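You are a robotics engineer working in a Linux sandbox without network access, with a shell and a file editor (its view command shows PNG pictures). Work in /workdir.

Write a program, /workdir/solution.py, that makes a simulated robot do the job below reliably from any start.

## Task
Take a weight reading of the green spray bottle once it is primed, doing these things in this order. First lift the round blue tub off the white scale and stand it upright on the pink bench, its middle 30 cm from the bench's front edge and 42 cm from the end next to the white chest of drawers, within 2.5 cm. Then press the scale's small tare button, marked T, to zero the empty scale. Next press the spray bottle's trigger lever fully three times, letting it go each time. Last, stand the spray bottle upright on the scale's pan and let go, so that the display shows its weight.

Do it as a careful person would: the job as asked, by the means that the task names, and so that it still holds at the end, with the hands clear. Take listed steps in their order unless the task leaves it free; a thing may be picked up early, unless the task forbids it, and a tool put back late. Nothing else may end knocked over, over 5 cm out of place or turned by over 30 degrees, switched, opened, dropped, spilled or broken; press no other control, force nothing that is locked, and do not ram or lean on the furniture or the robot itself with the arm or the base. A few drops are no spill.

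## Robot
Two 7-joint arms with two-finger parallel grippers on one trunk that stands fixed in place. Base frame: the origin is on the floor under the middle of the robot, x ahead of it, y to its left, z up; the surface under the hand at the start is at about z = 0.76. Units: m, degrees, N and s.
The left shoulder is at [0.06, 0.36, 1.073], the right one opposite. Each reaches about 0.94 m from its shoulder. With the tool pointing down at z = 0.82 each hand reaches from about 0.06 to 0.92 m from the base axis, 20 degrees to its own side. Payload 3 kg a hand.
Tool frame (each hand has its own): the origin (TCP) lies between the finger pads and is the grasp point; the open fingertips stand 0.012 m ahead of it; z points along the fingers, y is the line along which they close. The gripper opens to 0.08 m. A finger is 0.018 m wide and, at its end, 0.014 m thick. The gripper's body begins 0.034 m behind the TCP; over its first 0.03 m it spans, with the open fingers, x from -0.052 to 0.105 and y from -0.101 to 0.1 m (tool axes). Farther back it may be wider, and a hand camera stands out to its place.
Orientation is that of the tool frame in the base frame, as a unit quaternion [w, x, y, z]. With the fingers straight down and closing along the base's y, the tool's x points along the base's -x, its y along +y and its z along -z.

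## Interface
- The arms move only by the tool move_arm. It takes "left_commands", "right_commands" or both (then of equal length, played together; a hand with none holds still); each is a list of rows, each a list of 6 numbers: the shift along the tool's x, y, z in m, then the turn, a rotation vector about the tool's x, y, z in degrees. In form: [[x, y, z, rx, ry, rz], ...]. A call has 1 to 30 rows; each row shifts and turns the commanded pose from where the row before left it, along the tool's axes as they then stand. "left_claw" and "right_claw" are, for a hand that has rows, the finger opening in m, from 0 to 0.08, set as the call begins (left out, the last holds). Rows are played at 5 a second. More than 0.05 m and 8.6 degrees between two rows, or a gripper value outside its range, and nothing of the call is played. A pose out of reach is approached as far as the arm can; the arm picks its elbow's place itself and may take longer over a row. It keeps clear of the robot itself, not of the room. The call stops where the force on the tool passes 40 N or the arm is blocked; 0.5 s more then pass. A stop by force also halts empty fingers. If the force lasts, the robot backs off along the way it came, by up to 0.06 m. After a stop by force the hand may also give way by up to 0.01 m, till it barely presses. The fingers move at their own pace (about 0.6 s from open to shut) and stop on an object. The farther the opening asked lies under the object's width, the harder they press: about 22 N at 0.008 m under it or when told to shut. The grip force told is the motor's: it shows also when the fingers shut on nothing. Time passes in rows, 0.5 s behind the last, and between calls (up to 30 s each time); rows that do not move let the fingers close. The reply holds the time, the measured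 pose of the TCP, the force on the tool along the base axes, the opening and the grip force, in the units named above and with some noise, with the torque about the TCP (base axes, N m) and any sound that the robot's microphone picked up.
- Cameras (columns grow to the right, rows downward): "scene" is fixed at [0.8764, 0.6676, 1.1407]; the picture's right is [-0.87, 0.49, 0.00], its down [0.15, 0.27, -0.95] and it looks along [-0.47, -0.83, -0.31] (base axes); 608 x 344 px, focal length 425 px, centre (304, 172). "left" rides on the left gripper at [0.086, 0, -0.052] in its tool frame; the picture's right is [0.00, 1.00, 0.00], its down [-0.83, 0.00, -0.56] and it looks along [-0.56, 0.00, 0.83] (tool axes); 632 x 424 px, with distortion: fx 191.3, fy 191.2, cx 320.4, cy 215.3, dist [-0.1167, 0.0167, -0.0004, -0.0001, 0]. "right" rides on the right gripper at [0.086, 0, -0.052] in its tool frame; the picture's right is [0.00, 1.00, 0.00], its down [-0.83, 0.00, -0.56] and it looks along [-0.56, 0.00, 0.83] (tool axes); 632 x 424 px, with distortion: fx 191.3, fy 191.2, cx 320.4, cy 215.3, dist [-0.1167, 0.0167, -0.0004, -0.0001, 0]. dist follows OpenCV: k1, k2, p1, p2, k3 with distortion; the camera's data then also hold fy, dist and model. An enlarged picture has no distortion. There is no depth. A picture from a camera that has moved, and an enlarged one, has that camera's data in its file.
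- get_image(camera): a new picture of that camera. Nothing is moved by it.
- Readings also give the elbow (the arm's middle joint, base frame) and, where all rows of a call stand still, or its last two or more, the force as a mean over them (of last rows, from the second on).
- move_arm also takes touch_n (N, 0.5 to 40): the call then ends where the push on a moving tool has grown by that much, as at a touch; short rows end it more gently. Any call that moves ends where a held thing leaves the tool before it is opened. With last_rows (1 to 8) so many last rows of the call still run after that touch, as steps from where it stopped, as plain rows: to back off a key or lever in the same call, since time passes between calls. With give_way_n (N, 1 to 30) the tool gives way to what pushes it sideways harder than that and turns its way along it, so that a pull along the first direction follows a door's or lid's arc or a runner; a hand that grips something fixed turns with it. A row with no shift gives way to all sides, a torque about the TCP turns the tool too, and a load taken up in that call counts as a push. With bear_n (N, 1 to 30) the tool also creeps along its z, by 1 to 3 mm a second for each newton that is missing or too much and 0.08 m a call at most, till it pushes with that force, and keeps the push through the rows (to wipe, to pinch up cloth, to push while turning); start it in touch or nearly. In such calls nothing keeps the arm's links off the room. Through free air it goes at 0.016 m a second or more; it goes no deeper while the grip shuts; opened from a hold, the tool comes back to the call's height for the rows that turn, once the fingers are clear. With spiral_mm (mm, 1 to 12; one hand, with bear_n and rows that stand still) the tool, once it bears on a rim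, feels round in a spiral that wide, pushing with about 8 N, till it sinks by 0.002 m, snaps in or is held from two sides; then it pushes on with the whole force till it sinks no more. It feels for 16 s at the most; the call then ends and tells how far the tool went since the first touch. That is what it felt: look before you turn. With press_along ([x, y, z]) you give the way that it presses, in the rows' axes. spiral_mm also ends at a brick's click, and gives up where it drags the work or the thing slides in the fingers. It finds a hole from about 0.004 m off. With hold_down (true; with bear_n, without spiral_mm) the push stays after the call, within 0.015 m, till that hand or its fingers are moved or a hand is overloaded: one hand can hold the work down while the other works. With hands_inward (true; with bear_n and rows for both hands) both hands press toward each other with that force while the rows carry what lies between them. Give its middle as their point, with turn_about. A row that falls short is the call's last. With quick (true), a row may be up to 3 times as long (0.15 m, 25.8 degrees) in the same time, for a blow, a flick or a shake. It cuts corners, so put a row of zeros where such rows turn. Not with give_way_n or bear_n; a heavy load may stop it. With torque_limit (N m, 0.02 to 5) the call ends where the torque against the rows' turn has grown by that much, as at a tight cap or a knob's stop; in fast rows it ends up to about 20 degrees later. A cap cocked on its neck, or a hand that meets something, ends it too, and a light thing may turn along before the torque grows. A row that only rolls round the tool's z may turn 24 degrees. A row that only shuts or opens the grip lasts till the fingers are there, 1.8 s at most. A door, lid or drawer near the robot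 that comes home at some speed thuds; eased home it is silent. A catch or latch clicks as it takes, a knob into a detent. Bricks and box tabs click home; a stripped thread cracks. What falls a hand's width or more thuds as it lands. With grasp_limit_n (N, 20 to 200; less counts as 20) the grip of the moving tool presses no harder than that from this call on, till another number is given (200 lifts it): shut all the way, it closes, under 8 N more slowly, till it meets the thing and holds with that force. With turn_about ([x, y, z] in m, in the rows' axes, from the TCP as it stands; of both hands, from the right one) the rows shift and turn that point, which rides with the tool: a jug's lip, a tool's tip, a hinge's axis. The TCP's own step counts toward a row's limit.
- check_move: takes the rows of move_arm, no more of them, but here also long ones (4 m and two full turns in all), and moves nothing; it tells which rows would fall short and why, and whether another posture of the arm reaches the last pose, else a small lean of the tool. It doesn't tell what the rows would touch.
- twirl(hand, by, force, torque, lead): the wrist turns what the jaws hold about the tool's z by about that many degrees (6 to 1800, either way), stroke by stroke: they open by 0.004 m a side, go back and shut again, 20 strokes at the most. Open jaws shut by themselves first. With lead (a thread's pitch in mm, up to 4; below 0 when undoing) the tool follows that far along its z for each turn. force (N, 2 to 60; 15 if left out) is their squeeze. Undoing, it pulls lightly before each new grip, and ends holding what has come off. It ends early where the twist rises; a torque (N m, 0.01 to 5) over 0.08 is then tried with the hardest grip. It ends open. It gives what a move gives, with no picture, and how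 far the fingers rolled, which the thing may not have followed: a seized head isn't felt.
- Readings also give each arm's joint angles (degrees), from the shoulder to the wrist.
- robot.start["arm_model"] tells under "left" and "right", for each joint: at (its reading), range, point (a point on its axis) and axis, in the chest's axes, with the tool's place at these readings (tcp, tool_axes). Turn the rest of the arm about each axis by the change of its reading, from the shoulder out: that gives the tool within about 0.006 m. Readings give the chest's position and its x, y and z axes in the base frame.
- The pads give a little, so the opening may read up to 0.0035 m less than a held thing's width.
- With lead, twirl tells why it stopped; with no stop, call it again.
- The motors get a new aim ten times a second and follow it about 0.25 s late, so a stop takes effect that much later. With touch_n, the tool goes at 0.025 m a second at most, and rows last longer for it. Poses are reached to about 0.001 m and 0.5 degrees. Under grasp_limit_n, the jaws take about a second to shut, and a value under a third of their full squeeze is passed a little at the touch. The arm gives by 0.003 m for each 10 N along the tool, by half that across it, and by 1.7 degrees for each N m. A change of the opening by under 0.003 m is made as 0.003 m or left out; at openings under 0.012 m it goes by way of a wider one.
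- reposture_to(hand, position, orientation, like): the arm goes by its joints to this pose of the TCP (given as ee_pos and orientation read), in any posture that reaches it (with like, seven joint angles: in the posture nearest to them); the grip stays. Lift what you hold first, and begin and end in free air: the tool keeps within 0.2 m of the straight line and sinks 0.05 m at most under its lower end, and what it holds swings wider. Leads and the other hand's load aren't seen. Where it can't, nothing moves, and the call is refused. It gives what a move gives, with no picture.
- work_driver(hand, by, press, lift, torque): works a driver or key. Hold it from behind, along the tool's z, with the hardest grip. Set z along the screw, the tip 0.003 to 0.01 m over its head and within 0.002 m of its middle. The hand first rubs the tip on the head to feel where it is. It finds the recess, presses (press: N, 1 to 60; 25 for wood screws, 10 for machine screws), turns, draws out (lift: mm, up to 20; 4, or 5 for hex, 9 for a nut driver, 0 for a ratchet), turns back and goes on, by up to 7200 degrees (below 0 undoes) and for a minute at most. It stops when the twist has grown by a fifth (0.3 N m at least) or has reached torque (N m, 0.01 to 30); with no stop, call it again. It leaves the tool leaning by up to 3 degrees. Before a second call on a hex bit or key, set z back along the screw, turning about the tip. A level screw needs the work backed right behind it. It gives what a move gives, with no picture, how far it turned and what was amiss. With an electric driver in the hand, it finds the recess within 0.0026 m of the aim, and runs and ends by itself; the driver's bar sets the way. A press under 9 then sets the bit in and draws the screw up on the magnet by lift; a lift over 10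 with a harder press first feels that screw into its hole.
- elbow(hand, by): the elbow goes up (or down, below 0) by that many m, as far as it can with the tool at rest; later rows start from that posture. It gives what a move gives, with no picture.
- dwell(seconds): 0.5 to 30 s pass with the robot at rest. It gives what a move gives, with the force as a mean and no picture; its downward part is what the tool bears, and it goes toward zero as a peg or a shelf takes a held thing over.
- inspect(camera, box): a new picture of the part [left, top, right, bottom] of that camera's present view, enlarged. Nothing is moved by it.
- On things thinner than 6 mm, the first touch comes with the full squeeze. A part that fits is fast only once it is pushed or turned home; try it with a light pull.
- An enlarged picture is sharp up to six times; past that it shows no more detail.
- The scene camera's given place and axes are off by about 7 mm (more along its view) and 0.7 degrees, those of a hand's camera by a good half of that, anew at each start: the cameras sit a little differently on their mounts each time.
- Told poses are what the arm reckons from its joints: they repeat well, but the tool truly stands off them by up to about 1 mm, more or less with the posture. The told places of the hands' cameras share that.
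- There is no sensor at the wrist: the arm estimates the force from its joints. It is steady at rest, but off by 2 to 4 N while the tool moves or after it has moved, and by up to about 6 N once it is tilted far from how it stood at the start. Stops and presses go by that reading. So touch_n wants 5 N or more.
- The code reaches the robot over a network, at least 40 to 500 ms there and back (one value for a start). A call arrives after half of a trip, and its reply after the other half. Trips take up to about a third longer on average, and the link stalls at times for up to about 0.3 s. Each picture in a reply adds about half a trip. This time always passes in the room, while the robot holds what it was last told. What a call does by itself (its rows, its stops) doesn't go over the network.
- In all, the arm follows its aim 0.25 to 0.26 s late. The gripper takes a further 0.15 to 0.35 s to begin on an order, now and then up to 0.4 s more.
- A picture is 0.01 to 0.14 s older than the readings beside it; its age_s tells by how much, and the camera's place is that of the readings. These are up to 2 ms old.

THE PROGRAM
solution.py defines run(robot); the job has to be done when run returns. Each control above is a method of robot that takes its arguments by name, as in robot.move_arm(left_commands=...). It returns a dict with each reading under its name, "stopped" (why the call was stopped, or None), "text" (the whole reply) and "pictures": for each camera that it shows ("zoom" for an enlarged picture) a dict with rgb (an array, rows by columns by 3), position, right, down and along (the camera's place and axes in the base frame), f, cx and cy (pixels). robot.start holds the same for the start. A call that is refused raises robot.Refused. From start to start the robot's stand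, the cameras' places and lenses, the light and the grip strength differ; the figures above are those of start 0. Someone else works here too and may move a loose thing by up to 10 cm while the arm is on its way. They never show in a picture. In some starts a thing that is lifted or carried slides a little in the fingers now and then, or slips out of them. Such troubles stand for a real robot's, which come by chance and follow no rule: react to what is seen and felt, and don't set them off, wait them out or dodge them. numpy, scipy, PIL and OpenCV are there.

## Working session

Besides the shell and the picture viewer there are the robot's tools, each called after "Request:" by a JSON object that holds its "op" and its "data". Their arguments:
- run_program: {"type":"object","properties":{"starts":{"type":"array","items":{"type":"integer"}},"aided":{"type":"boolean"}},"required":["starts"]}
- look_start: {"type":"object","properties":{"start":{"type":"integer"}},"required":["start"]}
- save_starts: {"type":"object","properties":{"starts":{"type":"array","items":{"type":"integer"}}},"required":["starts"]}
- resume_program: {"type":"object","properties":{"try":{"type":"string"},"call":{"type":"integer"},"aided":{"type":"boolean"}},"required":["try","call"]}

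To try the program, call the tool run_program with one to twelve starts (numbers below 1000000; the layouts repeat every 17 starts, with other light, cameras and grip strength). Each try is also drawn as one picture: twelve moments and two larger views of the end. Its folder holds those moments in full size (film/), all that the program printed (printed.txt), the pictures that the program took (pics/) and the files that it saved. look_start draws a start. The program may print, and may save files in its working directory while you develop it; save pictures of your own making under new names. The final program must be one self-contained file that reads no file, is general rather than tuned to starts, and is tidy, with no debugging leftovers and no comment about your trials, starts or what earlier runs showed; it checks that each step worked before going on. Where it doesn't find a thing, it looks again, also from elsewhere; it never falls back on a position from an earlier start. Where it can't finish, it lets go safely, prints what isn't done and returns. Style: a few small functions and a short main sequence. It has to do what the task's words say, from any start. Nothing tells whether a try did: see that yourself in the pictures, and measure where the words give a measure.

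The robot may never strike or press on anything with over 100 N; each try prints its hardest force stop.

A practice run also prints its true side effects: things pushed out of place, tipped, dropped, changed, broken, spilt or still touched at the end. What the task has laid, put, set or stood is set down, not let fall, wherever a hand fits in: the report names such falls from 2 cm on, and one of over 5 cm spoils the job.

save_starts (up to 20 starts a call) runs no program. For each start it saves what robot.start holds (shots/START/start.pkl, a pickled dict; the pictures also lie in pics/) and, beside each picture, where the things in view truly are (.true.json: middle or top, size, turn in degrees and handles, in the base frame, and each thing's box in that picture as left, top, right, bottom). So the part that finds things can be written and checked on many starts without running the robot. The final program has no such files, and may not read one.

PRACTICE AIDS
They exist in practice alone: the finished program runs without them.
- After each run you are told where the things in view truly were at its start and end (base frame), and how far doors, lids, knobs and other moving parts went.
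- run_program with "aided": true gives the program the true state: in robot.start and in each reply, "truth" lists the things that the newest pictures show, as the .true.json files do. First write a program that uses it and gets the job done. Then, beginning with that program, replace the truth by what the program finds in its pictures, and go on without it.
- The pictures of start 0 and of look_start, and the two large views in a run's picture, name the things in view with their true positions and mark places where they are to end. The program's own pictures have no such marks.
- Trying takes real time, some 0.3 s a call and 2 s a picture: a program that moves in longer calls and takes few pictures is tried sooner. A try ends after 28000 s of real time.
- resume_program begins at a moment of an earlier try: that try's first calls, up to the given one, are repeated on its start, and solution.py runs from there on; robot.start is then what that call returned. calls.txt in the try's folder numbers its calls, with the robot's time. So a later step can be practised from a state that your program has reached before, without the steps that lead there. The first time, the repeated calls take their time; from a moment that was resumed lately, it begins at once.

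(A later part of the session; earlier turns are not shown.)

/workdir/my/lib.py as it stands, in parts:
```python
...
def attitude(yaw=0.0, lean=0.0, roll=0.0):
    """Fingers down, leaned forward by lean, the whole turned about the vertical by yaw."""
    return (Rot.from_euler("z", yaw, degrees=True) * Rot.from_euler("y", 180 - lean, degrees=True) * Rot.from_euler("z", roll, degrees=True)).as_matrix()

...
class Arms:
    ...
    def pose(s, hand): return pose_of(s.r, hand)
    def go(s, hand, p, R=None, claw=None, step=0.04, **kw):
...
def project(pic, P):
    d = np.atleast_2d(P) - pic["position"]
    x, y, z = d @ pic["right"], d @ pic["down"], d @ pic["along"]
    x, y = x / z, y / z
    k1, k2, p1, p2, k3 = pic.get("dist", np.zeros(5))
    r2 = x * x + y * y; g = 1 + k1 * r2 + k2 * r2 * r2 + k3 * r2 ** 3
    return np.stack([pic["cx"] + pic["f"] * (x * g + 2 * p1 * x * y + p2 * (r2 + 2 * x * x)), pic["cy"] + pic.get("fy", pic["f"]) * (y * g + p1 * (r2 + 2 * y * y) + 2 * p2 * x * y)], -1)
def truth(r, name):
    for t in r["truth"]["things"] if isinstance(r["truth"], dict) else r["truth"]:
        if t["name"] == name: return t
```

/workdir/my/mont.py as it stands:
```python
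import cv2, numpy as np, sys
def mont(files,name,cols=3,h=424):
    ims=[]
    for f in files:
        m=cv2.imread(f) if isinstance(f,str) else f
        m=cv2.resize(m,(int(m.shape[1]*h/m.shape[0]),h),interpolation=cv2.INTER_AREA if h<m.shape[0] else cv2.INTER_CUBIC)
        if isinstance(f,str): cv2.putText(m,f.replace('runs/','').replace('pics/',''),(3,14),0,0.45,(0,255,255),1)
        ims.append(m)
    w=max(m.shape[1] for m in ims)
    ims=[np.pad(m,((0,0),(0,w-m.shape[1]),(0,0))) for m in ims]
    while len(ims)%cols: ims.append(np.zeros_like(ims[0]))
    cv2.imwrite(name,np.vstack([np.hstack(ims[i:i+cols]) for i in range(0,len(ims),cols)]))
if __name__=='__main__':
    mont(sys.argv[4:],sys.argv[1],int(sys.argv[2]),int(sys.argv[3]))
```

View /workdir/my/m.png

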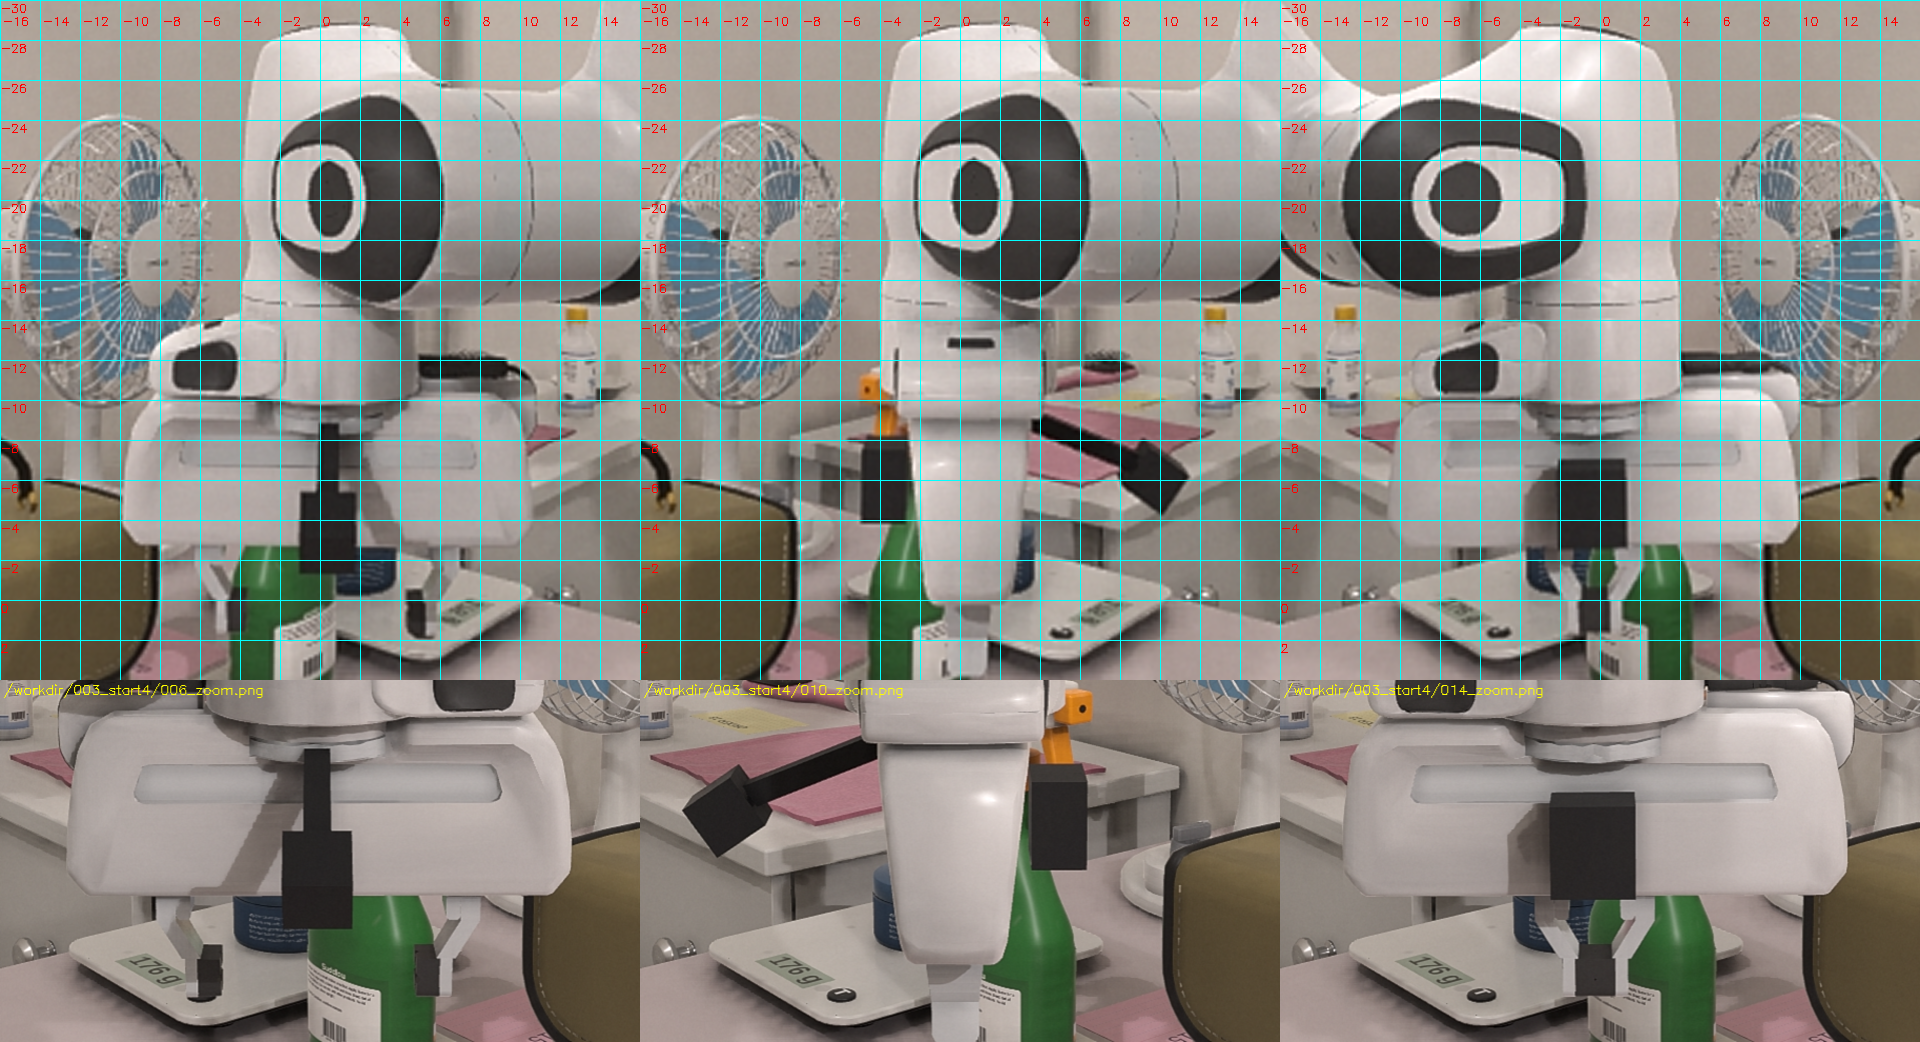

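```bash
cd /workdir; cat > my/e3.py <<'E'
def show(robot, A, P, h=0.05, cam="left"):
    r = robot.get_image(camera=cam); pic = r["pictures"][cam]
    u, v = project(pic, P)[0]
    s = max(53, h * pic["f"] / np.linalg.norm(P - pic["position"]))
    try: robot.inspect(camera=cam, box=[int(u - s), int(v - s * .66), int(u + s), int(v + s * .66)])
    except robot.Refused as e: print(e)
    return r

def tr(robot, name):
    for cam in ("left", "scene", "right"):
        t = truth(robot.get_image(camera=cam), name)
        if t: print(name, t); return t

def run(robot):
    A = Arms(robot)
    A.go("right", [0.42, -0.52, 1.12])
    A.go("left", [0.42, 0.15, 1.10])
    tub = np.array(tr(robot, "hair mask tub")["centre"])
    sc = np.array(truth(robot.start, "kitchen scale")["centre"])
    goal = sc + [-0.08, -0.31, 0]
    R = attitude(0, 15)
    A.go("left", [tub[0] - 0.02, tub[1], 1.05], R)
    A.go("left", [tub[0] - 0.015, tub[1], 0.86], R)
    tub = np.array(tr(robot, "hair mask tub")["centre"])
    A.go("left", [tub[0] - 0.015, tub[1], 0.86], R)
    A.go("left", [tub[0], tub[1], 0.801], R, step=0.005, touch_n=8)
    r = A.go("left", [tub[0], tub[1], 0.801], R, claw=0.0); print(r["text"])
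    A.go("left", [tub[0], tub[1], 0.815], R, step=0.005)
    tr(robot, "hair mask tub")
    x = goal[0] - 0.08
    A.go("left", [x, tub[1], 0.815], R, step=0.02)
    A.go("left", [x, goal[1], 0.798], R, step=0.02)
    A.go("left", [goal[0], goal[1], 0.798], R, step=0.01, touch_n=8)
    tr(robot, "hair mask tub"); robot.get_image(camera="scene")
    r = A.go("left", [goal[0], goal[1], 0.775], R, step=0.0015, touch_n=6); print(r["text"])
    p = A.pose("left")[0]
    A.go("left", p, R, claw=0.08)
    A.go("left", p + [-0.02, 0, 0.06], R, step=0.02)
    A.go("left", p + [-0.10, 0, 0.12], R)
    tr(robot, "hair mask tub")
    A.go("left", [x - 0.02, sc[1], 0.93], R)
    b = np.array(tr(robot, "kitchen scale tare button")["handles"][0])
    show(robot, A, sc + [-0.086, 0, 0.009], 0.09)
    R = attitude(-45, 20)
    A.go("left", b + [-0.02, 0.02, 0.09], R, claw=0.0)
    tip = -0.011 * R[:, 2] + [0, 0, 0.003]
    A.go("left", b + tip + [0, 0, 0.012], R, step=0.02)
    show(robot, A, b, 0.05)
    r = A.go("left", b + tip + [0, 0, -0.008], R, step=0.001, touch_n=7); print(r["text"])
    tr(robot, "kitchen scale tare button")
    A.go("left", b + tip + [0, 0, 0.02], R, step=0.01); print(A.r["text"])
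    A.go("left", [x - 0.02, sc[1], 0.93], attitude(0, 15))
    show(robot, A, sc + [-0.086, 0, 0.009], 0.09)
    bt = np.array(tr(robot, "water spray bottle")["centre"]) + [0, 0.0085, 0]
    R = attitude(0, 70)
    g = np.array([bt[0], bt[1] - 0.016, 0.916])
    A.go("left", g - 0.13 * R[:, 2], R, claw=0.08)
    bt = np.array(tr(robot, "water spray bottle")["centre"]) + [0, 0.0085, 0]
    g = np.array([bt[0], bt[1] - 0.016, 0.916])
    A.go("left", g - 0.06 * R[:, 2], R)
    A.go("left", g, R, step=0.005, touch_n=8)
    for i in range(3):
        r = A.go("left", g + [0, 0.004, 0], R, claw=0.0); print(r["text"])
        r = robot.dwell(seconds=0.5); print(r["text"][:300])
        tr(robot, "water spray bottle trigger"); tr(robot, "water spray bottle")
        if i == 0: show(robot, A, g, 0.06); show(robot, A, g, 0.1, "scene")
        r = A.go("left", g, R, claw=0.08); print(r["text"][-200:])
        tr(robot, "water spray bottle trigger")
    A.go("left", g - 0.1 * R[:, 2], R)
    A.go("left", [g[0] - 0.1, g[1], 1.08], attitude(0, 40))
    R = attitude(-90, 0)
    A.go("left", [bt[0], bt[1], 1.05], R)
    bt = np.array(tr(robot, "water spray bottle")["centre"]) + [0, 0.0085, 0]
    A.go("left", [bt[0], bt[1], 1.02], R)
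    A.go("left", [bt[0], bt[1], 0.965], R, step=0.005, touch_n=8)
    A.go("left", [bt[0], bt[1], 0.965], R, claw=0.0)
    A.go("left", [bt[0], bt[1], 0.995], R, step=0.005)
    tr(robot, "water spray bottle")
    pan = np.array(tr(robot, "kitchen scale pan")["top"])
    A.go("left", [pan[0], pan[1], 0.995], R, step=0.015)
    tr(robot, "water spray bottle")
    r = A.go("left", [pan[0], pan[1], 0.975], R, step=0.0015, touch_n=6); print(r["text"])
    p = A.pose("left")[0]
    A.go("left", p, R, claw=0.08)
    A.go("left", p + [0, 0, 0.08], R)
    A.go("left", [x - 0.02, sc[1], 1.07], attitude(0, 15))
    show(robot, A, sc + [-0.086, 0, 0.009], 0.09)
E
cat my/lib.py my/e3.py > solution.py
```

```text
(no output)
```

Request:
{"op": "run_program", "data": {"starts": [3], "aided": true}}

```text
start 3: the program ran to its end; ended at 100 s after 80 calls; force stops 0; side effects: none; picture: runs/004_start3/film.png
truly, at the start (base frame, m): hair mask tub middle [0.628, 0.21, 0.799], turned 90.0 degrees; packing bench top [0.75, -0.43, 0.76], turned 90.0 degrees; kitchen scale tare button middle [0.524, 0.155, 0.779], slid to -0.0 (shut 0.0, open 0.002); water spray bottle trigger middle [0.57, 0.011, 0.941], turned to -0.0 degrees (shut 0.0, open 20.0); water spray bottle middle [0.57, 0.042, 0.873], turned 90.0 degrees; kitchen scale pan top [0.628, 0.21, 0.778], turned -90.0 degrees; olive handbag flap middle [0.618, -0.17, 0.888], turned to -0.0 degrees (shut 0.0, open 150.0); hair mask tub lid middle [0.628, 0.21, 0.817], turned 90.0 degrees; olive handbag middle [0.64, -0.17, 0.83], turned -90.0 degrees; kitchen scale middle [0.61, 0.21, 0.769], turned -90.0 degrees; index card middle [0.565, 0.04, 0.76], turned -180.0 degrees; desk fan vanes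 middle [0.879, 0.18, 1.025], turned to -0.0 degrees (shut 0.0, open 180.0); index card middle [0.7, 0.04, 0.76], turned -180.0 degrees; ink pad middle [0.805, -0.09, 0.768], turned -90.0 degrees
truly, at the end (base frame, m): hair mask tub middle [0.531, -0.099, 0.781], turned 90.0 degrees; packing bench top [0.75, -0.43, 0.76], turned 90.0 degrees; kitchen scale tare button middle [0.524, 0.155, 0.779], slid to -0.0 (shut 0.0, open 0.002); water spray bottle trigger middle [0.628, 0.172, 0.958], turned to -0.0 degrees (shut 0.0, open 20.0); water spray bottle middle [0.628, 0.203, 0.89], turned 90.0 degrees; kitchen scale pan top [0.628, 0.21, 0.778], turned -90.0 degrees; kitchen scale middle [0.61, 0.21, 0.769], turned -90.0 degrees; index card middle [0.565, 0.033, 0.76], turned 179.0 degrees; nude eyeshadow palette lid middle [0.61, -0.49, 0.771], turned to -0.0 degrees (shut 0.0, open 120.0); nude eyeshadow palette middle [0.61, -0.49, 0.764], turned -98.0 degrees; makeup brush middle [0.52, -0.74, 0.776], turned 94.0 degrees; highlighter box middle [0.59, -0.38, 0.764], turned -48.0 degrees; hair mask tub lid middle [0.531, -0.099, 0.799], turned 90.0 degrees; makeup brush middle [0.585, -0.74, 0.776], turned 87.0 degrees; thin bangle middle [0.645, -0.595, 0.762], turned 120.0 degrees; index card middle [0.7, 0.04, 0.76], turned -180.0 degrees
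truly, parts that move: kitchen scale tare button slides from 0 (shut) to 2 (open) mm: -0 at the start, -0 to 1.5 on the way, -0 at the end; water spray bottle trigger turns from 0 (shut) to 20 (open) degrees: -0 at the start, -0 to 20 on the way, -0 at the end; olive handbag flap turns from 0 (shut) to 150 (open) degrees: -0 at the start, -0 to -0 on the way, -0 at the end; desk fan vanes turns from 0 (shut) to 180 (open) degrees: -0 at the start, -0 to -0 on the way, -0 at the end; nude eyeshadow palette lid turns from 0 (shut) to 120 (open) degrees: -0 at the start, -0 to -0 on the way, -0 at the end; desk fan speed dial turns from 0 (shut) to 120 (open) degrees: 0 at the start, 0 to 0 on the way, 0 at the end; binder clip lever turns from 0 (shut) to 41 (open) degrees: -0 at the start, -0 to -0 on the way, -0 at the end
0.0001 -0.0001 -0.0006] rot 0.3 F [2.3, -0.4, -6.7] w 0.0239 27.3 q [143.9, -79.7, -80.3, 107.7, -77.4, 95.8, -17.0] t 87.7
water spray bottle {'name': 'water spray bottle', 'centre': [0.572, 0.043, 0.903], 'size': [0.099, 0.052, 0.225], 'yaw': 90.0, 'tilt': 0, 'foot_top_z': [0.79, 1.015]}
kitchen scale pan {'name': 'kitchen scale pan', 'top': [0.628, 0.21, 0.778], 'size': [0.146, 0.14], 'yaw': -90.0}
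left at [0.6271 0.2094 0.995 ] err [-0.0009 -0.0006  0.    ] rot 0.2 F [1.4, 0.0, -6.0] w 0.0239 27.1 q [126.7, -81.8, -78.7, 109.5, -78.4, 97.9, -32.0] t 91.1
water spray bottle {'name': 'water spray bottle', 'centre': [0.627, 0.203, 0.903], 'size': [0.099, 0.052, 0.225], 'yaw': 90.0, 'tilt': 0, 'foot_top_z': [0.791, 1.016]}
STOP stopped in row 12 (left hand): the force on the tool changed by as much as was asked; the commanded pose now lies on the row's line, as far along as the tool got
left at [0.6283 0.2095 0.9823] err [ 0.0003 -0.0005  0.0073] rot 0.2 F [0.4, 0.1, -4.9] w 0.0239 27.0 q [126.7, -83.0, -79.6, 109.9, -79.8, 97.5, -31.9] t 94.3
t: 94.3
left_ee_pos: [0.6283, 0.2095, 0.9823]
left_orientation: [-0.001, 0.706, 0.708, 0.0]
left_contact_force: [0.4, 0.1, -4.9]
left_ft_torque: [0.1, 0.07, 0.01]
left_grip_width: 0.0239
left_grasp_force: 27.0
left_joint angles: [126.7, -83.0, -79.6, 109.9, -79.8, 97.5, -31.9]
left_elbow: [0.311, 0.5609, 1.1261]
right_ee_pos: [0.4198, -0.5204, 1.1192]
right_orientation: [-0.001, 0.0, 1.0, 0.0]
right_contact_force: [-1.5, -0.1, -1.1]
right_ft_torque: [0.01, -0.18, 0.01]
right_grip_width: 0.08
right_grasp_force: 0.1
right_joint angles: [4.3, -32.2, -24.5, 140.1, -13.5, 70.3, -12.1]
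right_elbow: [-0.0418, -0.402, 1.3799]
left joints allow a turn about the tool's z of: [170.0, -150.0]
chest position: [0.0002, 0.0002, 1.0728]
chest axes: [[1.0, 0.0, -0.0001], [0.0, 1.0, 0.0], [0.0001, 0.0, 1.0]]
stopped in row 12 (left hand): the force on the tool changed by as much as was asked; the commanded pose now lies on the row's line, as far along as the tool got
left at [0.6286 0.2093 0.9825] err [ 0.0003 -0.0002  0.0002] rot 0.4 F [0.0, 0.1, 0.3] w 0.0794 0.1 q [126.7, -83.0, -79.6, 109.9, -79.8, 97.4, -32.4] t 95.9
left at [0.6268 0.2101 1.0619] err [-0.0015  0.0006 -0.0004] rot 0.2 F [0.6, -0.4, 0.1] w 0.0794 0.0 q [128.4, -78.5, -72.9, 105.0, -74.1, 103.1, -32.8] t 96.9
left at [0.4305 0.2104 1.0699] err [ 0.0005  0.0004 -0.0001] rot 0.3 F [2.2, 2.5, -0.2] w 0.0794 0.0 q [100.7, -77.6, -57.9, 148.5, -70.7, 90.6, 73.7] t 99.9
```

```bash
cd /workdir; grep -v -E '^(right_|chest|left_(ee|ori|joint|elbow|ft|contact|grip|grasp)|t:|left joints)' runs/004_start3/printed.txt | cut -c1-250 | head -110
```

```text
right at [ 0.4192 -0.5203  1.1196] err [-0.0008 -0.0003 -0.0004] rot 0.2 F [-0.1, 0.1, -1.7] w 0.08 0.0 q [4.4, -32.4, -24.5, 140.1, -13.5, 70.5, -12.1] t 3.0
left at [0.42   0.1508 1.1001] err [0.     0.0008 0.0001] rot 0.3 F [2.6, 0.8, -1.1] w 0.08 0.0 q [11.5, -25.4, 17.0, 139.2, 7.8, 65.4, 23.8] t 4.6
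hair mask tub {'name': 'hair mask tub', 'centre': [0.628, 0.21, 0.799], 'size': [0.072, 0.072, 0.041], 'yaw': 90.0, 'tilt': 0, 'foot_top_z': [0.778, 0.819]}
left at [0.6077 0.2086 1.0493] err [-0.0003 -0.0014 -0.0007] rot 0.6 F [1.5, 0.1, 0.3] w 0.08 0.0 q [3.0, -1.4, 13.0, 128.0, -5.2, 39.3, 19.5] t 6.6
left at [0.614  0.2107 0.8598] err [ 0.001   0.0007 -0.0002] rot 0.4 F [1.7, 0.8, -0.9] w 0.08 0.1 q [7.8, 20.4, 5.5, 131.5, -23.3, 14.4, 34.6] t 8.4
hair mask tub {'name': 'hair mask tub', 'centre': [0.628, 0.21, 0.799], 'size': [0.072, 0.072, 0.041], 'yaw': 90.0, 'tilt': 0, 'foot_top_z': [0.778, 0.819]}
left at [0.6133 0.2108 0.86  ] err [0.0003 0.0008 0.    ] rot 0.1 F [1.7, 0.7, -0.3] w 0.08 0.1 q [7.1, 20.4, 6.4, 131.5, -22.2, 14.7, 33.7] t 9.4
left at [0.6281 0.2088 0.8006] err [ 0.0001 -0.0012 -0.0004] rot 0.3 F [1.4, 0.7, 0.1] w 0.08 0.0 q [10.6, 30.5, 1.8, 126.7, -25.4, 8.8, 36.8] t 12.6
left at [0.6276 0.21   0.8012] err [-0.0004  0.      0.0002] rot 0.1 F [2.0, 0.9, -0.9] w 0.0719 26.8 q [10.7, 30.2, 1.7, 126.7, -25.4, 9.3, 36.6] t 14.2
left at [0.6279 0.2099 0.8146] err [-0.0001 -0.0001 -0.0004] rot 0.2 F [1.5, 1.6, -4.5] w 0.0719 26.7 q [9.7, 28.4, 2.9, 127.2, -24.6, 10.9, 35.7] t 15.4
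hair mask tub {'name': 'hair mask tub', 'centre': [0.628, 0.21, 0.812], 'size': [0.072, 0.072, 0.041], 'yaw': 90.0, 'tilt': 0, 'foot_top_z': [0.791, 0.833]}
left at [0.4502 0.2102 0.8149] err [ 0.0002  0.0002 -0.0001] rot 0.1 F [2.0, 0.1, -2.5] w 0.0719 27.1 q [47.2, 14.5, -32.0, 156.8, -41.4, -5.0, 58.7] t 18.0
left at [ 0.449  -0.0995  0.7984] err [-0.001   0.0005  0.0004] rot 0.3 F [2.2, 2.5, -1.7] w 0.0719 27.4 q [57.6, 32.6, -7.8, 120.7, -24.0, 18.8, 73.7] t 21.9
left at [ 0.5302 -0.1008  0.7986] err [ 0.0002 -0.0008  0.0006] rot 0.2 F [0.2, 0.6, -0.5] w 0.0719 27.7 q [49.3, 38.8, -4.7, 108.9, -20.2, 22.9, 63.9] t 25.7
hair mask tub {'name': 'hair mask tub', 'centre': [0.531, -0.1, 0.796], 'size': [0.072, 0.072, 0.041], 'yaw': 90.0, 'tilt': 0, 'foot_top_z': [0.775, 0.817]}
STOP stopped in row 14 (left hand): the force on the tool changed by as much as was asked; the commanded pose now lies on the row's line, as far along as the tool got
left at [ 0.5303 -0.0999  0.7837] err [0.0003 0.0001 0.0087] rot 0.1 F [2.5, 0.8, 0.3] w 0.0719 26.6 q [49.5, 40.7, -5.0, 108.3, -20.4, 21.8, 64.3] t 29.6
stopped in row 14 (left hand): the force on the tool changed by as much as was asked; the commanded pose now lies on the row's line, as far along as the tool got
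left at [ 0.5303 -0.1     0.7837] err [ 0.     -0.0001  0.    ] rot 0.1 F [2.7, 0.5, 0.4] w 0.08 0.1 q [49.5, 40.7, -5.0, 108.3, -20.4, 21.8, 64.3] t 30.9
left at [ 0.5101 -0.1005  0.8439] err [-0.0002 -0.0006  0.0002] rot 0.3 F [2.8, 0.7, -0.9] w 0.08 0.1 q [50.4, 31.5, -4.2, 113.2, -19.8, 26.6, 64.0] t 32.3
left at [ 0.4302 -0.0998  0.903 ] err [-0.0001  0.0001 -0.0007] rot 0.1 F [2.0, -0.6, 0.6] w 0.08 0.0 q [56.0, 17.7, -3.7, 124.6, -21.7, 30.3, 70.7] t 33.7
hair mask tub {'name': 'hair mask tub', 'centre': [0.531, -0.099, 0.781], 'size': [0.072, 0.072, 0.041], 'yaw': 90.0, 'tilt': 0, 'foot_top_z': [0.76, 0.801]}
left at [0.4295 0.2102 0.9309] err [-0.0005  0.0002  0.0009] rot 0.3 F [1.3, -0.6, -0.1] w 0.08 0.2 q [37.1, -15.4, -18.4, 163.3, -29.6, 19.3, 45.6] t 36.1
kitchen scale tare button {'name': 'kitchen scale tare button', 'centre': [0.524, 0.155, 0.779], 'handles': [[0.524, 0.155, 0.781]], 'moves': 'slides', 'axis': [0.0, 0.0, -1.0], 'now': -0.0, 'shut_open': [0.0, 0.002]}
left at [0.5037 0.1754 0.8702] err [-0.0003  0.0004 -0.0008] rot 0.2 F [2.3, 0.1, 1.7] w 0.0 21.1 q [48.9, 9.5, -19.8, 146.8, 59.6, 9.6, -73.0] t 38.7
left at [0.5222 0.1576 0.807 ] err [ 0.0009 -0.0001  0.0007] rot 0.2 F [2.5, 0.6, 2.2] w 0.0 21.1 q [45.5, 23.7, -14.0, 136.0, 82.6, 9.4, -92.2] t 40.1
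STOP stopped in row 17 (left hand): the force on the tool changed by as much as was asked; the commanded pose now lies on the row's line, as far along as the tool got
left at [0.5219 0.1587 0.7939] err [0.0006 0.001  0.0076] rot 0.3 F [2.6, 0.0, 4.3] w 0.0 20.9 q [44.2, 25.9, -12.7, 134.5, 87.2, 9.2, -96.6] t 44.6
heard: click
stopped in row 17 (left hand): the force on the tool changed by as much as was asked; the commanded pose now lies on the row's line, as far along as the tool got
kitchen scale tare button {'name': 'kitchen scale tare button', 'centre': [0.524, 0.155, 0.778], 'handles': [[0.524, 0.155, 0.779]], 'moves': 'slides', 'axis': [0.0, 0.0, -1.0], 'now': 0.0015, 'shut_open': [0.0, 0.002]}
left at [0.5208 0.1574 0.8139] err [-0.0005 -0.0003 -0.0004] rot 0.2 F [3.0, 0.9, 0.3] w 0.0 20.8 q [45.7, 22.3, -14.1, 137.0, 80.3, 9.2, -89.9] t 46.0
left at [0.4304 0.2108 0.9285] err [ 0.0004  0.0008 -0.0015] rot 0.6 F [3.9, 0.3, -0.3] w 0.0 20.9 q [66.9, -20.5, -51.7, 161.0, -51.3, 25.3, 60.6] t 48.6
water spray bottle {'name': 'water spray bottle', 'centre': [0.57, 0.042, 0.873], 'size': [0.099, 0.052, 0.225], 'yaw': 90.0, 'tilt': 0, 'foot_top_z': [0.76, 0.985]}
left at [0.448  0.0353 0.9607] err [0.0002 0.0008 0.0002] rot 0.2 F [2.6, 1.0, -1.2] w 0.08 0.1 q [141.3, -66.4, -90.7, 154.3, -142.0, 103.0, 118.7] t 52.6
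water spray bottle {'name': 'water spray bottle', 'centre': [0.57, 0.042, 0.873], 'size': [0.099, 0.052, 0.225], 'yaw': 90.0, 'tilt': 0, 'foot_top_z': [0.76, 0.985]}
left at [0.5133 0.0348 0.9367] err [-0.0003  0.0003  0.0002] rot 0.2 F [1.6, 1.3, 0.2] w 0.08 0.1 q [141.9, -66.2, -97.8, 145.8, -148.1, 94.6, 117.2] t 53.8
left at [0.5692 0.0333 0.9154] err [-0.0008 -0.0012 -0.0006] rot 0.3 F [2.5, 0.0, 1.4] w 0.08 0.1 q [143.5, -68.0, -103.1, 137.3, -152.6, 87.4, 115.4] t 57.8
left at [0.5704 0.0388 0.9157] err [ 0.0004  0.0003 -0.0003] rot 0.4 F [2.1, -0.5, 0.7] w 0.0477 26.7 q [143.0, -67.5, -103.2, 137.7, -152.8, 87.5, 115.5] t 59.9
heard: click
left_mean force: [2.18, -0.54, 0.61]
water spray bottle trigger {'name': 'water spray bottle trigger', 'centre': [0.57, 0.016, 0.942], 'handles': [[0.57, 0.011, 0.935]], 'moves': 'turns', 'axis': [1.0, 0.01, 0.0], 'pivot': [0.57, 0.013, 0.965], 'now': 20.0, 'shut_open': [0.0, 20.0]}
water spray bottle {'name': 'water spray bottle', 'centre': [0.57, 0.037, 0.874], 'size': [0.099, 0.052, 0.225], 'yaw': 90.0, 'tilt': 1, 'foot_top_z': [0.76, 0.987]}
left at [0.5696 0.0341 0.9162] err [-0.0004 -0.0004  0.0002] rot 0.3 F [3.2, 0.7, -0.1] w 0.0797 0.0 q [143.4, -67.9, -102.9, 137.3, -152.5, 87.5, 115.7] t 63.4
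elbow: [-0.0418, -0.402, 1.3799]
water spray bottle trigger {'name': 'water spray bottle trigger', 'centre': [0.57, 0.002, 0.941], 'handles': [[0.57, -0.005, 0.935]], 'moves': 'turns', 'axis': [1.0, 0.0, 0.0], 'pivot': [0.57, 0.006, 0.963], 'now': -0.0, 'shut_open': [0.0, 20.0]}
left at [0.57  0.039 0.916] err [0.     0.0005 0.    ] rot 0.2 F [3.3, 0.2, 1.2] w 0.0468 26.3 q [142.7, -67.5, -103.0, 137.8, -152.5, 87.2, 115.5] t 65.2
heard: click
left_mean force: [3.36, 0.27, 1.17]
water spray bottle trigger {'name': 'water spray bottle trigger', 'centre': [0.57, 0.016, 0.944], 'handles': [[0.57, 0.011, 0.937]], 'moves': 'turns', 'axis': [1.0, -0.01, 0.0], 'pivot': [0.57, 0.014, 0.967], 'now': 20.0, 'shut_open': [0.0, 20.0]}
water spray bottle {'name': 'water spray bottle', 'centre': [0.57, 0.035, 0.875], 'size': [0.099, 0.052, 0.225], 'yaw': 89.0, 'tilt': 3, 'foot_top_z': [0.76, 0.99]}
left at [0.5702 0.0338 0.9159] err [ 0.0002 -0.0007 -0.0001] rot 0.5 F [3.6, 0.5, 1.3] w 0.08 0.4 q [143.5, -67.9, -103.0, 137.2, -152.5, 87.3, 115.8] t 68.1
elbow: [-0.0418, -0.402, 1.3799]
water spray bottle trigger {'name': 'water spray bottle trigger', 'centre': [0.57, 0.001, 0.944], 'handles': [[0.57, -0.006, 0.939]], 'moves': 'turns', 'axis': [1.0, -0.01, 0.0], 'pivot': [0.57, 0.006, 0.966], 'now': -0.0, 'shut_open': [0.0, 20.0]}
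left at [0.5705 0.0391 0.9164] err [0.0005 0.0006 0.0004] rot 0.4 F [2.0, -0.2, 1.3] w 0.045 26.4 q [142.8, -67.3, -103.1, 137.8, -152.9, 87.3, 115.7] t 70.7
heard: click
left_mean force: [2.01, -0.22, 1.27]
water spray bottle trigger {'name': 'water spray bottle trigger', 'centre': [0.57, 0.017, 0.949], 'handles': [[0.57, 0.012, 0.943]], 'moves': 'turns', 'axis': [1.0, -0.02, 0.0], 'pivot': [0.57, 0.017, 0.972], 'now': 20.0, 'shut_open': [0.0, 20.0]}
water spray bottle {'name': 'water spray bottle', 'centre': [0.57, 0.029, 0.879], 'size': [0.099, 0.052, 0.225], 'yaw': 89.0, 'tilt': 9, 'foot_top_z': [0.76, 0.997]}
left at [0.5696 0.0343 0.9159] err [-0.0004 -0.0002 -0.0001] rot 0.0 F [1.9, 1.0, 1.5] w 0.0797 0.1 q [143.6, -67.6, -103.1, 137.3, -152.5, 87.4, 115.8] t 74.3
elbow: [-0.0418, -0.402, 1.3799]
water spray bottle trigger {'name': 'water spray bottle trigger', 'centre': [0.57, 0.013, 0.941], 'handles': [[0.569, 0.006, 0.935]], 'moves': 'turns', 'axis': [1.0, -0.04, 0.0], 'pivot': [0.57, 0.017, 0.963], 'now': -0.0, 'shut_open': [0.0, 20.0]}
left at [0.4758 0.0347 0.9498] err [-0.0002  0.0002 -0.0004] rot 0.2 F [4.4, 0.4, 1.5] w 0.0797 0.1 q [141.0, -66.1, -93.9, 151.0, -145.0, 98.7, 118.2] t 75.7
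left at [0.4707 0.0344 1.0813] err [ 0.0007 -0.0001  0.0013] rot 0.4 F [2.5, 0.7, 0.2] w 0.0797 0.0 q [137.2, -77.4, -66.8, 138.5, -104.1, 99.8, 94.0] t 77.1
left at [0.5691 0.0513 1.0497] err [-0.0009  0.0008 -0.0003] rot 0.3 F [0.1, 0.3, 1.5] w 0.0797 0.0 q [146.1, -80.6, -73.4, 104.0, -76.5, 103.3, -16.7] t 80.3
water spray bottle {'name': 'water spray bottle', 'centre': [0.571, 0.043, 0.873], 'size': [0.099, 0.052, 0.225], 'yaw': 88.0, 'tilt': 0, 'foot_top_z': [0.76, 0.985]}
left at [0.5711 0.0516 1.0205] err [0.0001 0.0001 0.0005] rot 0.2 F [0.5, 1.0, 0.0] w 0.0797 0.1 q [145.4, -81.6, -76.2, 105.6, -78.0, 101.0, -16.9] t 81.3
left at [0.572  0.0515 0.9656] err [0.001  0.     0.0006] rot 0.5 F [1.9, 0.6, 1.8] w 0.0797 0.1 q [143.8, -80.9, -83.0, 108.6, -79.2, 93.9, -16.3] t 84.4
left at [0.5711 0.0521 0.9646] err [ 0.0001  0.0006 -0.0004] rot 0.2 F [1.4, 0.7, 1.4] w 0.0239 27.2 q [143.4, -82.0, -82.5, 109.1, -80.1, 94.3, -16.6] t 85.7
left at [0.5711 0.0514 0.9944] err [ 0.0001 -0.0001 -0.0006] rot 0.3 F [2.3, -0.4, -6.7] w 0.0239 27.3 q [143.9, -79.7, -80.3, 107.7, -77.4, 95.8, -17.0] t 87.7
water spray bottle {'name': 'water spray bottle', 'centre': [0.572, 0.043, 0.903], 'size': [0.099, 0.052, 0.225], 'yaw': 90.0, 'tilt': 0, 'foot_top_z': [0.79, 1.015]}
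kitchen scale pan {'name': 'kitchen scale pan', 'top': [0.628, 0.21, 0.778], 'size': [0.146, 0.14], 'yaw': -90.0}
left at [0.6271 0.2094 0.995 ] err [-0.0009 -0.0006  0.    ] rot 0.2 F [1.4, 0.0, -6.0] w 0.0239 27.1 q [126.7, -81.8, -78.7, 109.5, -78.4, 97.9, -32.0] t 91.1
water spray bottle {'name': 'water spray bottle', 'centre': [0.627, 0.203, 0.903], 'size': [0.099, 0.052, 0.225], 'yaw': 90.0, 'tilt': 0, 'foot_top_z': [0.791, 1.016]}
STOP stopped in row 12 (left hand): the force on the tool changed by as much as was asked; the commanded pose now lies on the row's line, as far along as the tool got
left at [0.6283 0.2095 0.9823] err [ 0.0003 -0.0005  0.0073] rot 0.2 F [0.4, 0.1, -4.9] w 0.0239 27.0 q [126.7, -83.0, -79.6, 109.9, -79.8, 97.5, -31.9] t 94.3
stopped in row 12 (left hand): the force on the tool changed by as much as was asked; the commanded pose now lies on the row's line, as far along as the tool got
left at [0.6286 0.2093 0.9825] err [ 0.0003 -0.0002  0.0002] rot 0.4 F [0.0, 0.1, 0.3] w 0.0794 0.1 q [126.7, -83.0, -79.6, 109.9, -79.8, 97.4, -32.4] t 95.9
left at [0.6268 0.2101 1.0619] err [-0.0015  0.0006 -0.0004] rot 0.2 F [0.6, -0.4, 0.1] w 0.0794 0.0 q [128.4, -78.5, -72.9, 105.0, -74.1, 103.1, -32.8] t 96.9
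left at [0.4305 0.2104 1.0699] err [ 0.0005  0.0004 -0.0001] rot 0.3 F [2.2, 2.5, -0.2] w 0.0794 0.0 q [100.7, -77.6, -57.9, 148.5, -70.7, 90.6, 73.7] t 99.9
```

View /workdir/runs/004_start3/film.png

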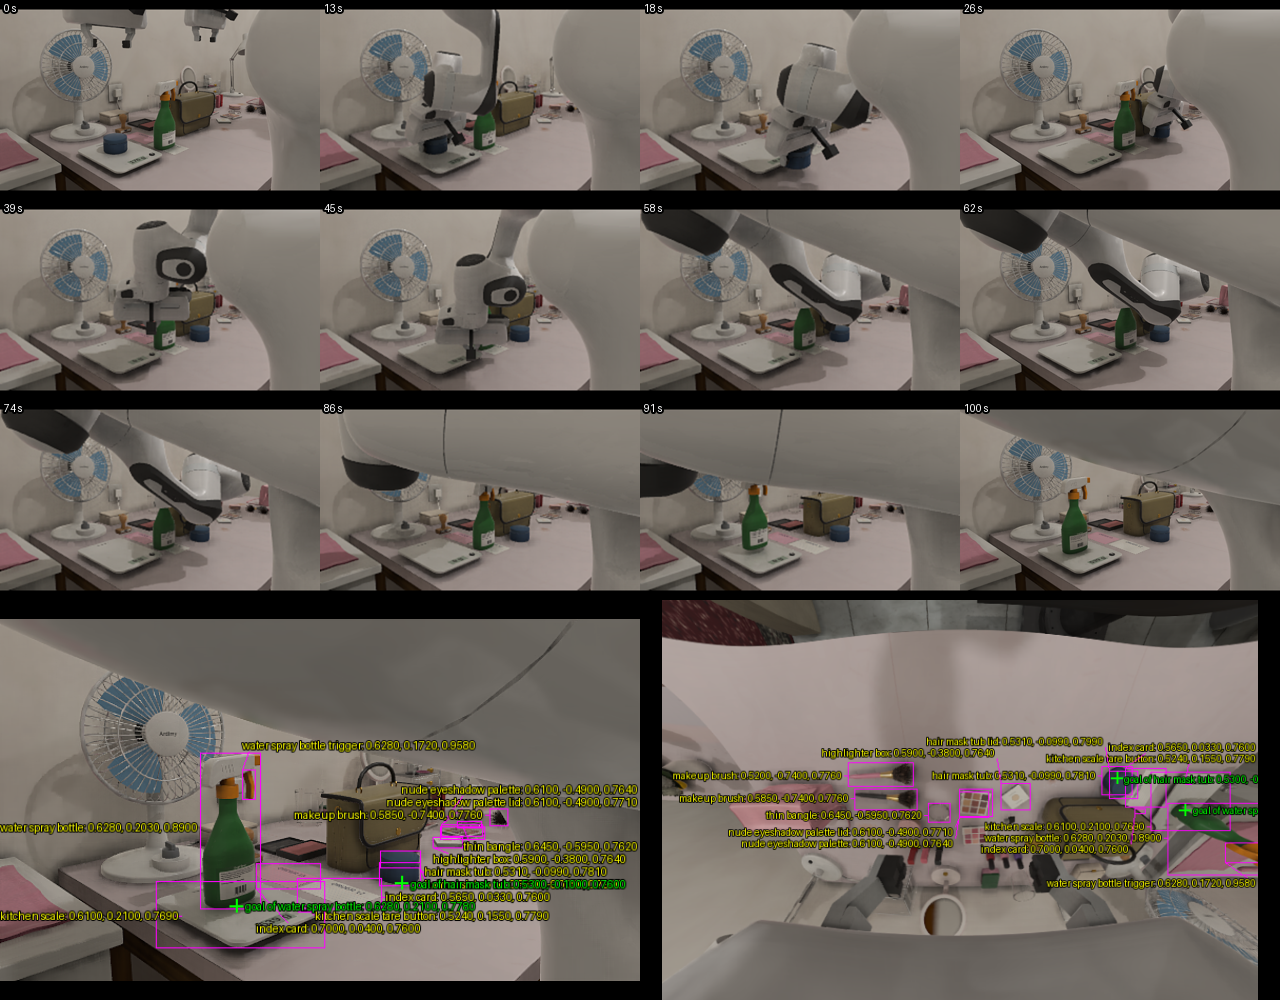

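```bash
cd /workdir; ls runs/004_start3/pics/*.png | xargs -n1 basename | tr '\n' ' '; cd runs/004_start3/pics; python3 /workdir/my/mont.py /workdir/my/m.png 4 330 $(ls *zoom.png) $(ls *left.png | sed -n '2p;3p;4p;5p;6p;12p;13p;14p;22p;24p')
```

```text
000_left.png 000_right.png 000_scene.png 003_left.png 007_left.png 013_left.png 019_left.png 020_scene.png 026_left.png 028_left.png 029_left.png 030_zoom.png 034_left.png 035_zoom.png 038_left.png 041_left.png 042_zoom.png 043_left.png 046_left.png 052_left.png 053_left.png 054_left.png 055_zoom.png 056_scene.png 057_zoom.png 059_left.png 062_left.png 063_left.png 066_left.png 069_left.png 070_left.png 073_left.png 078_left.png 084_left.png 085_left.png 088_left.png 094_left.png 095_zoom.png 
```

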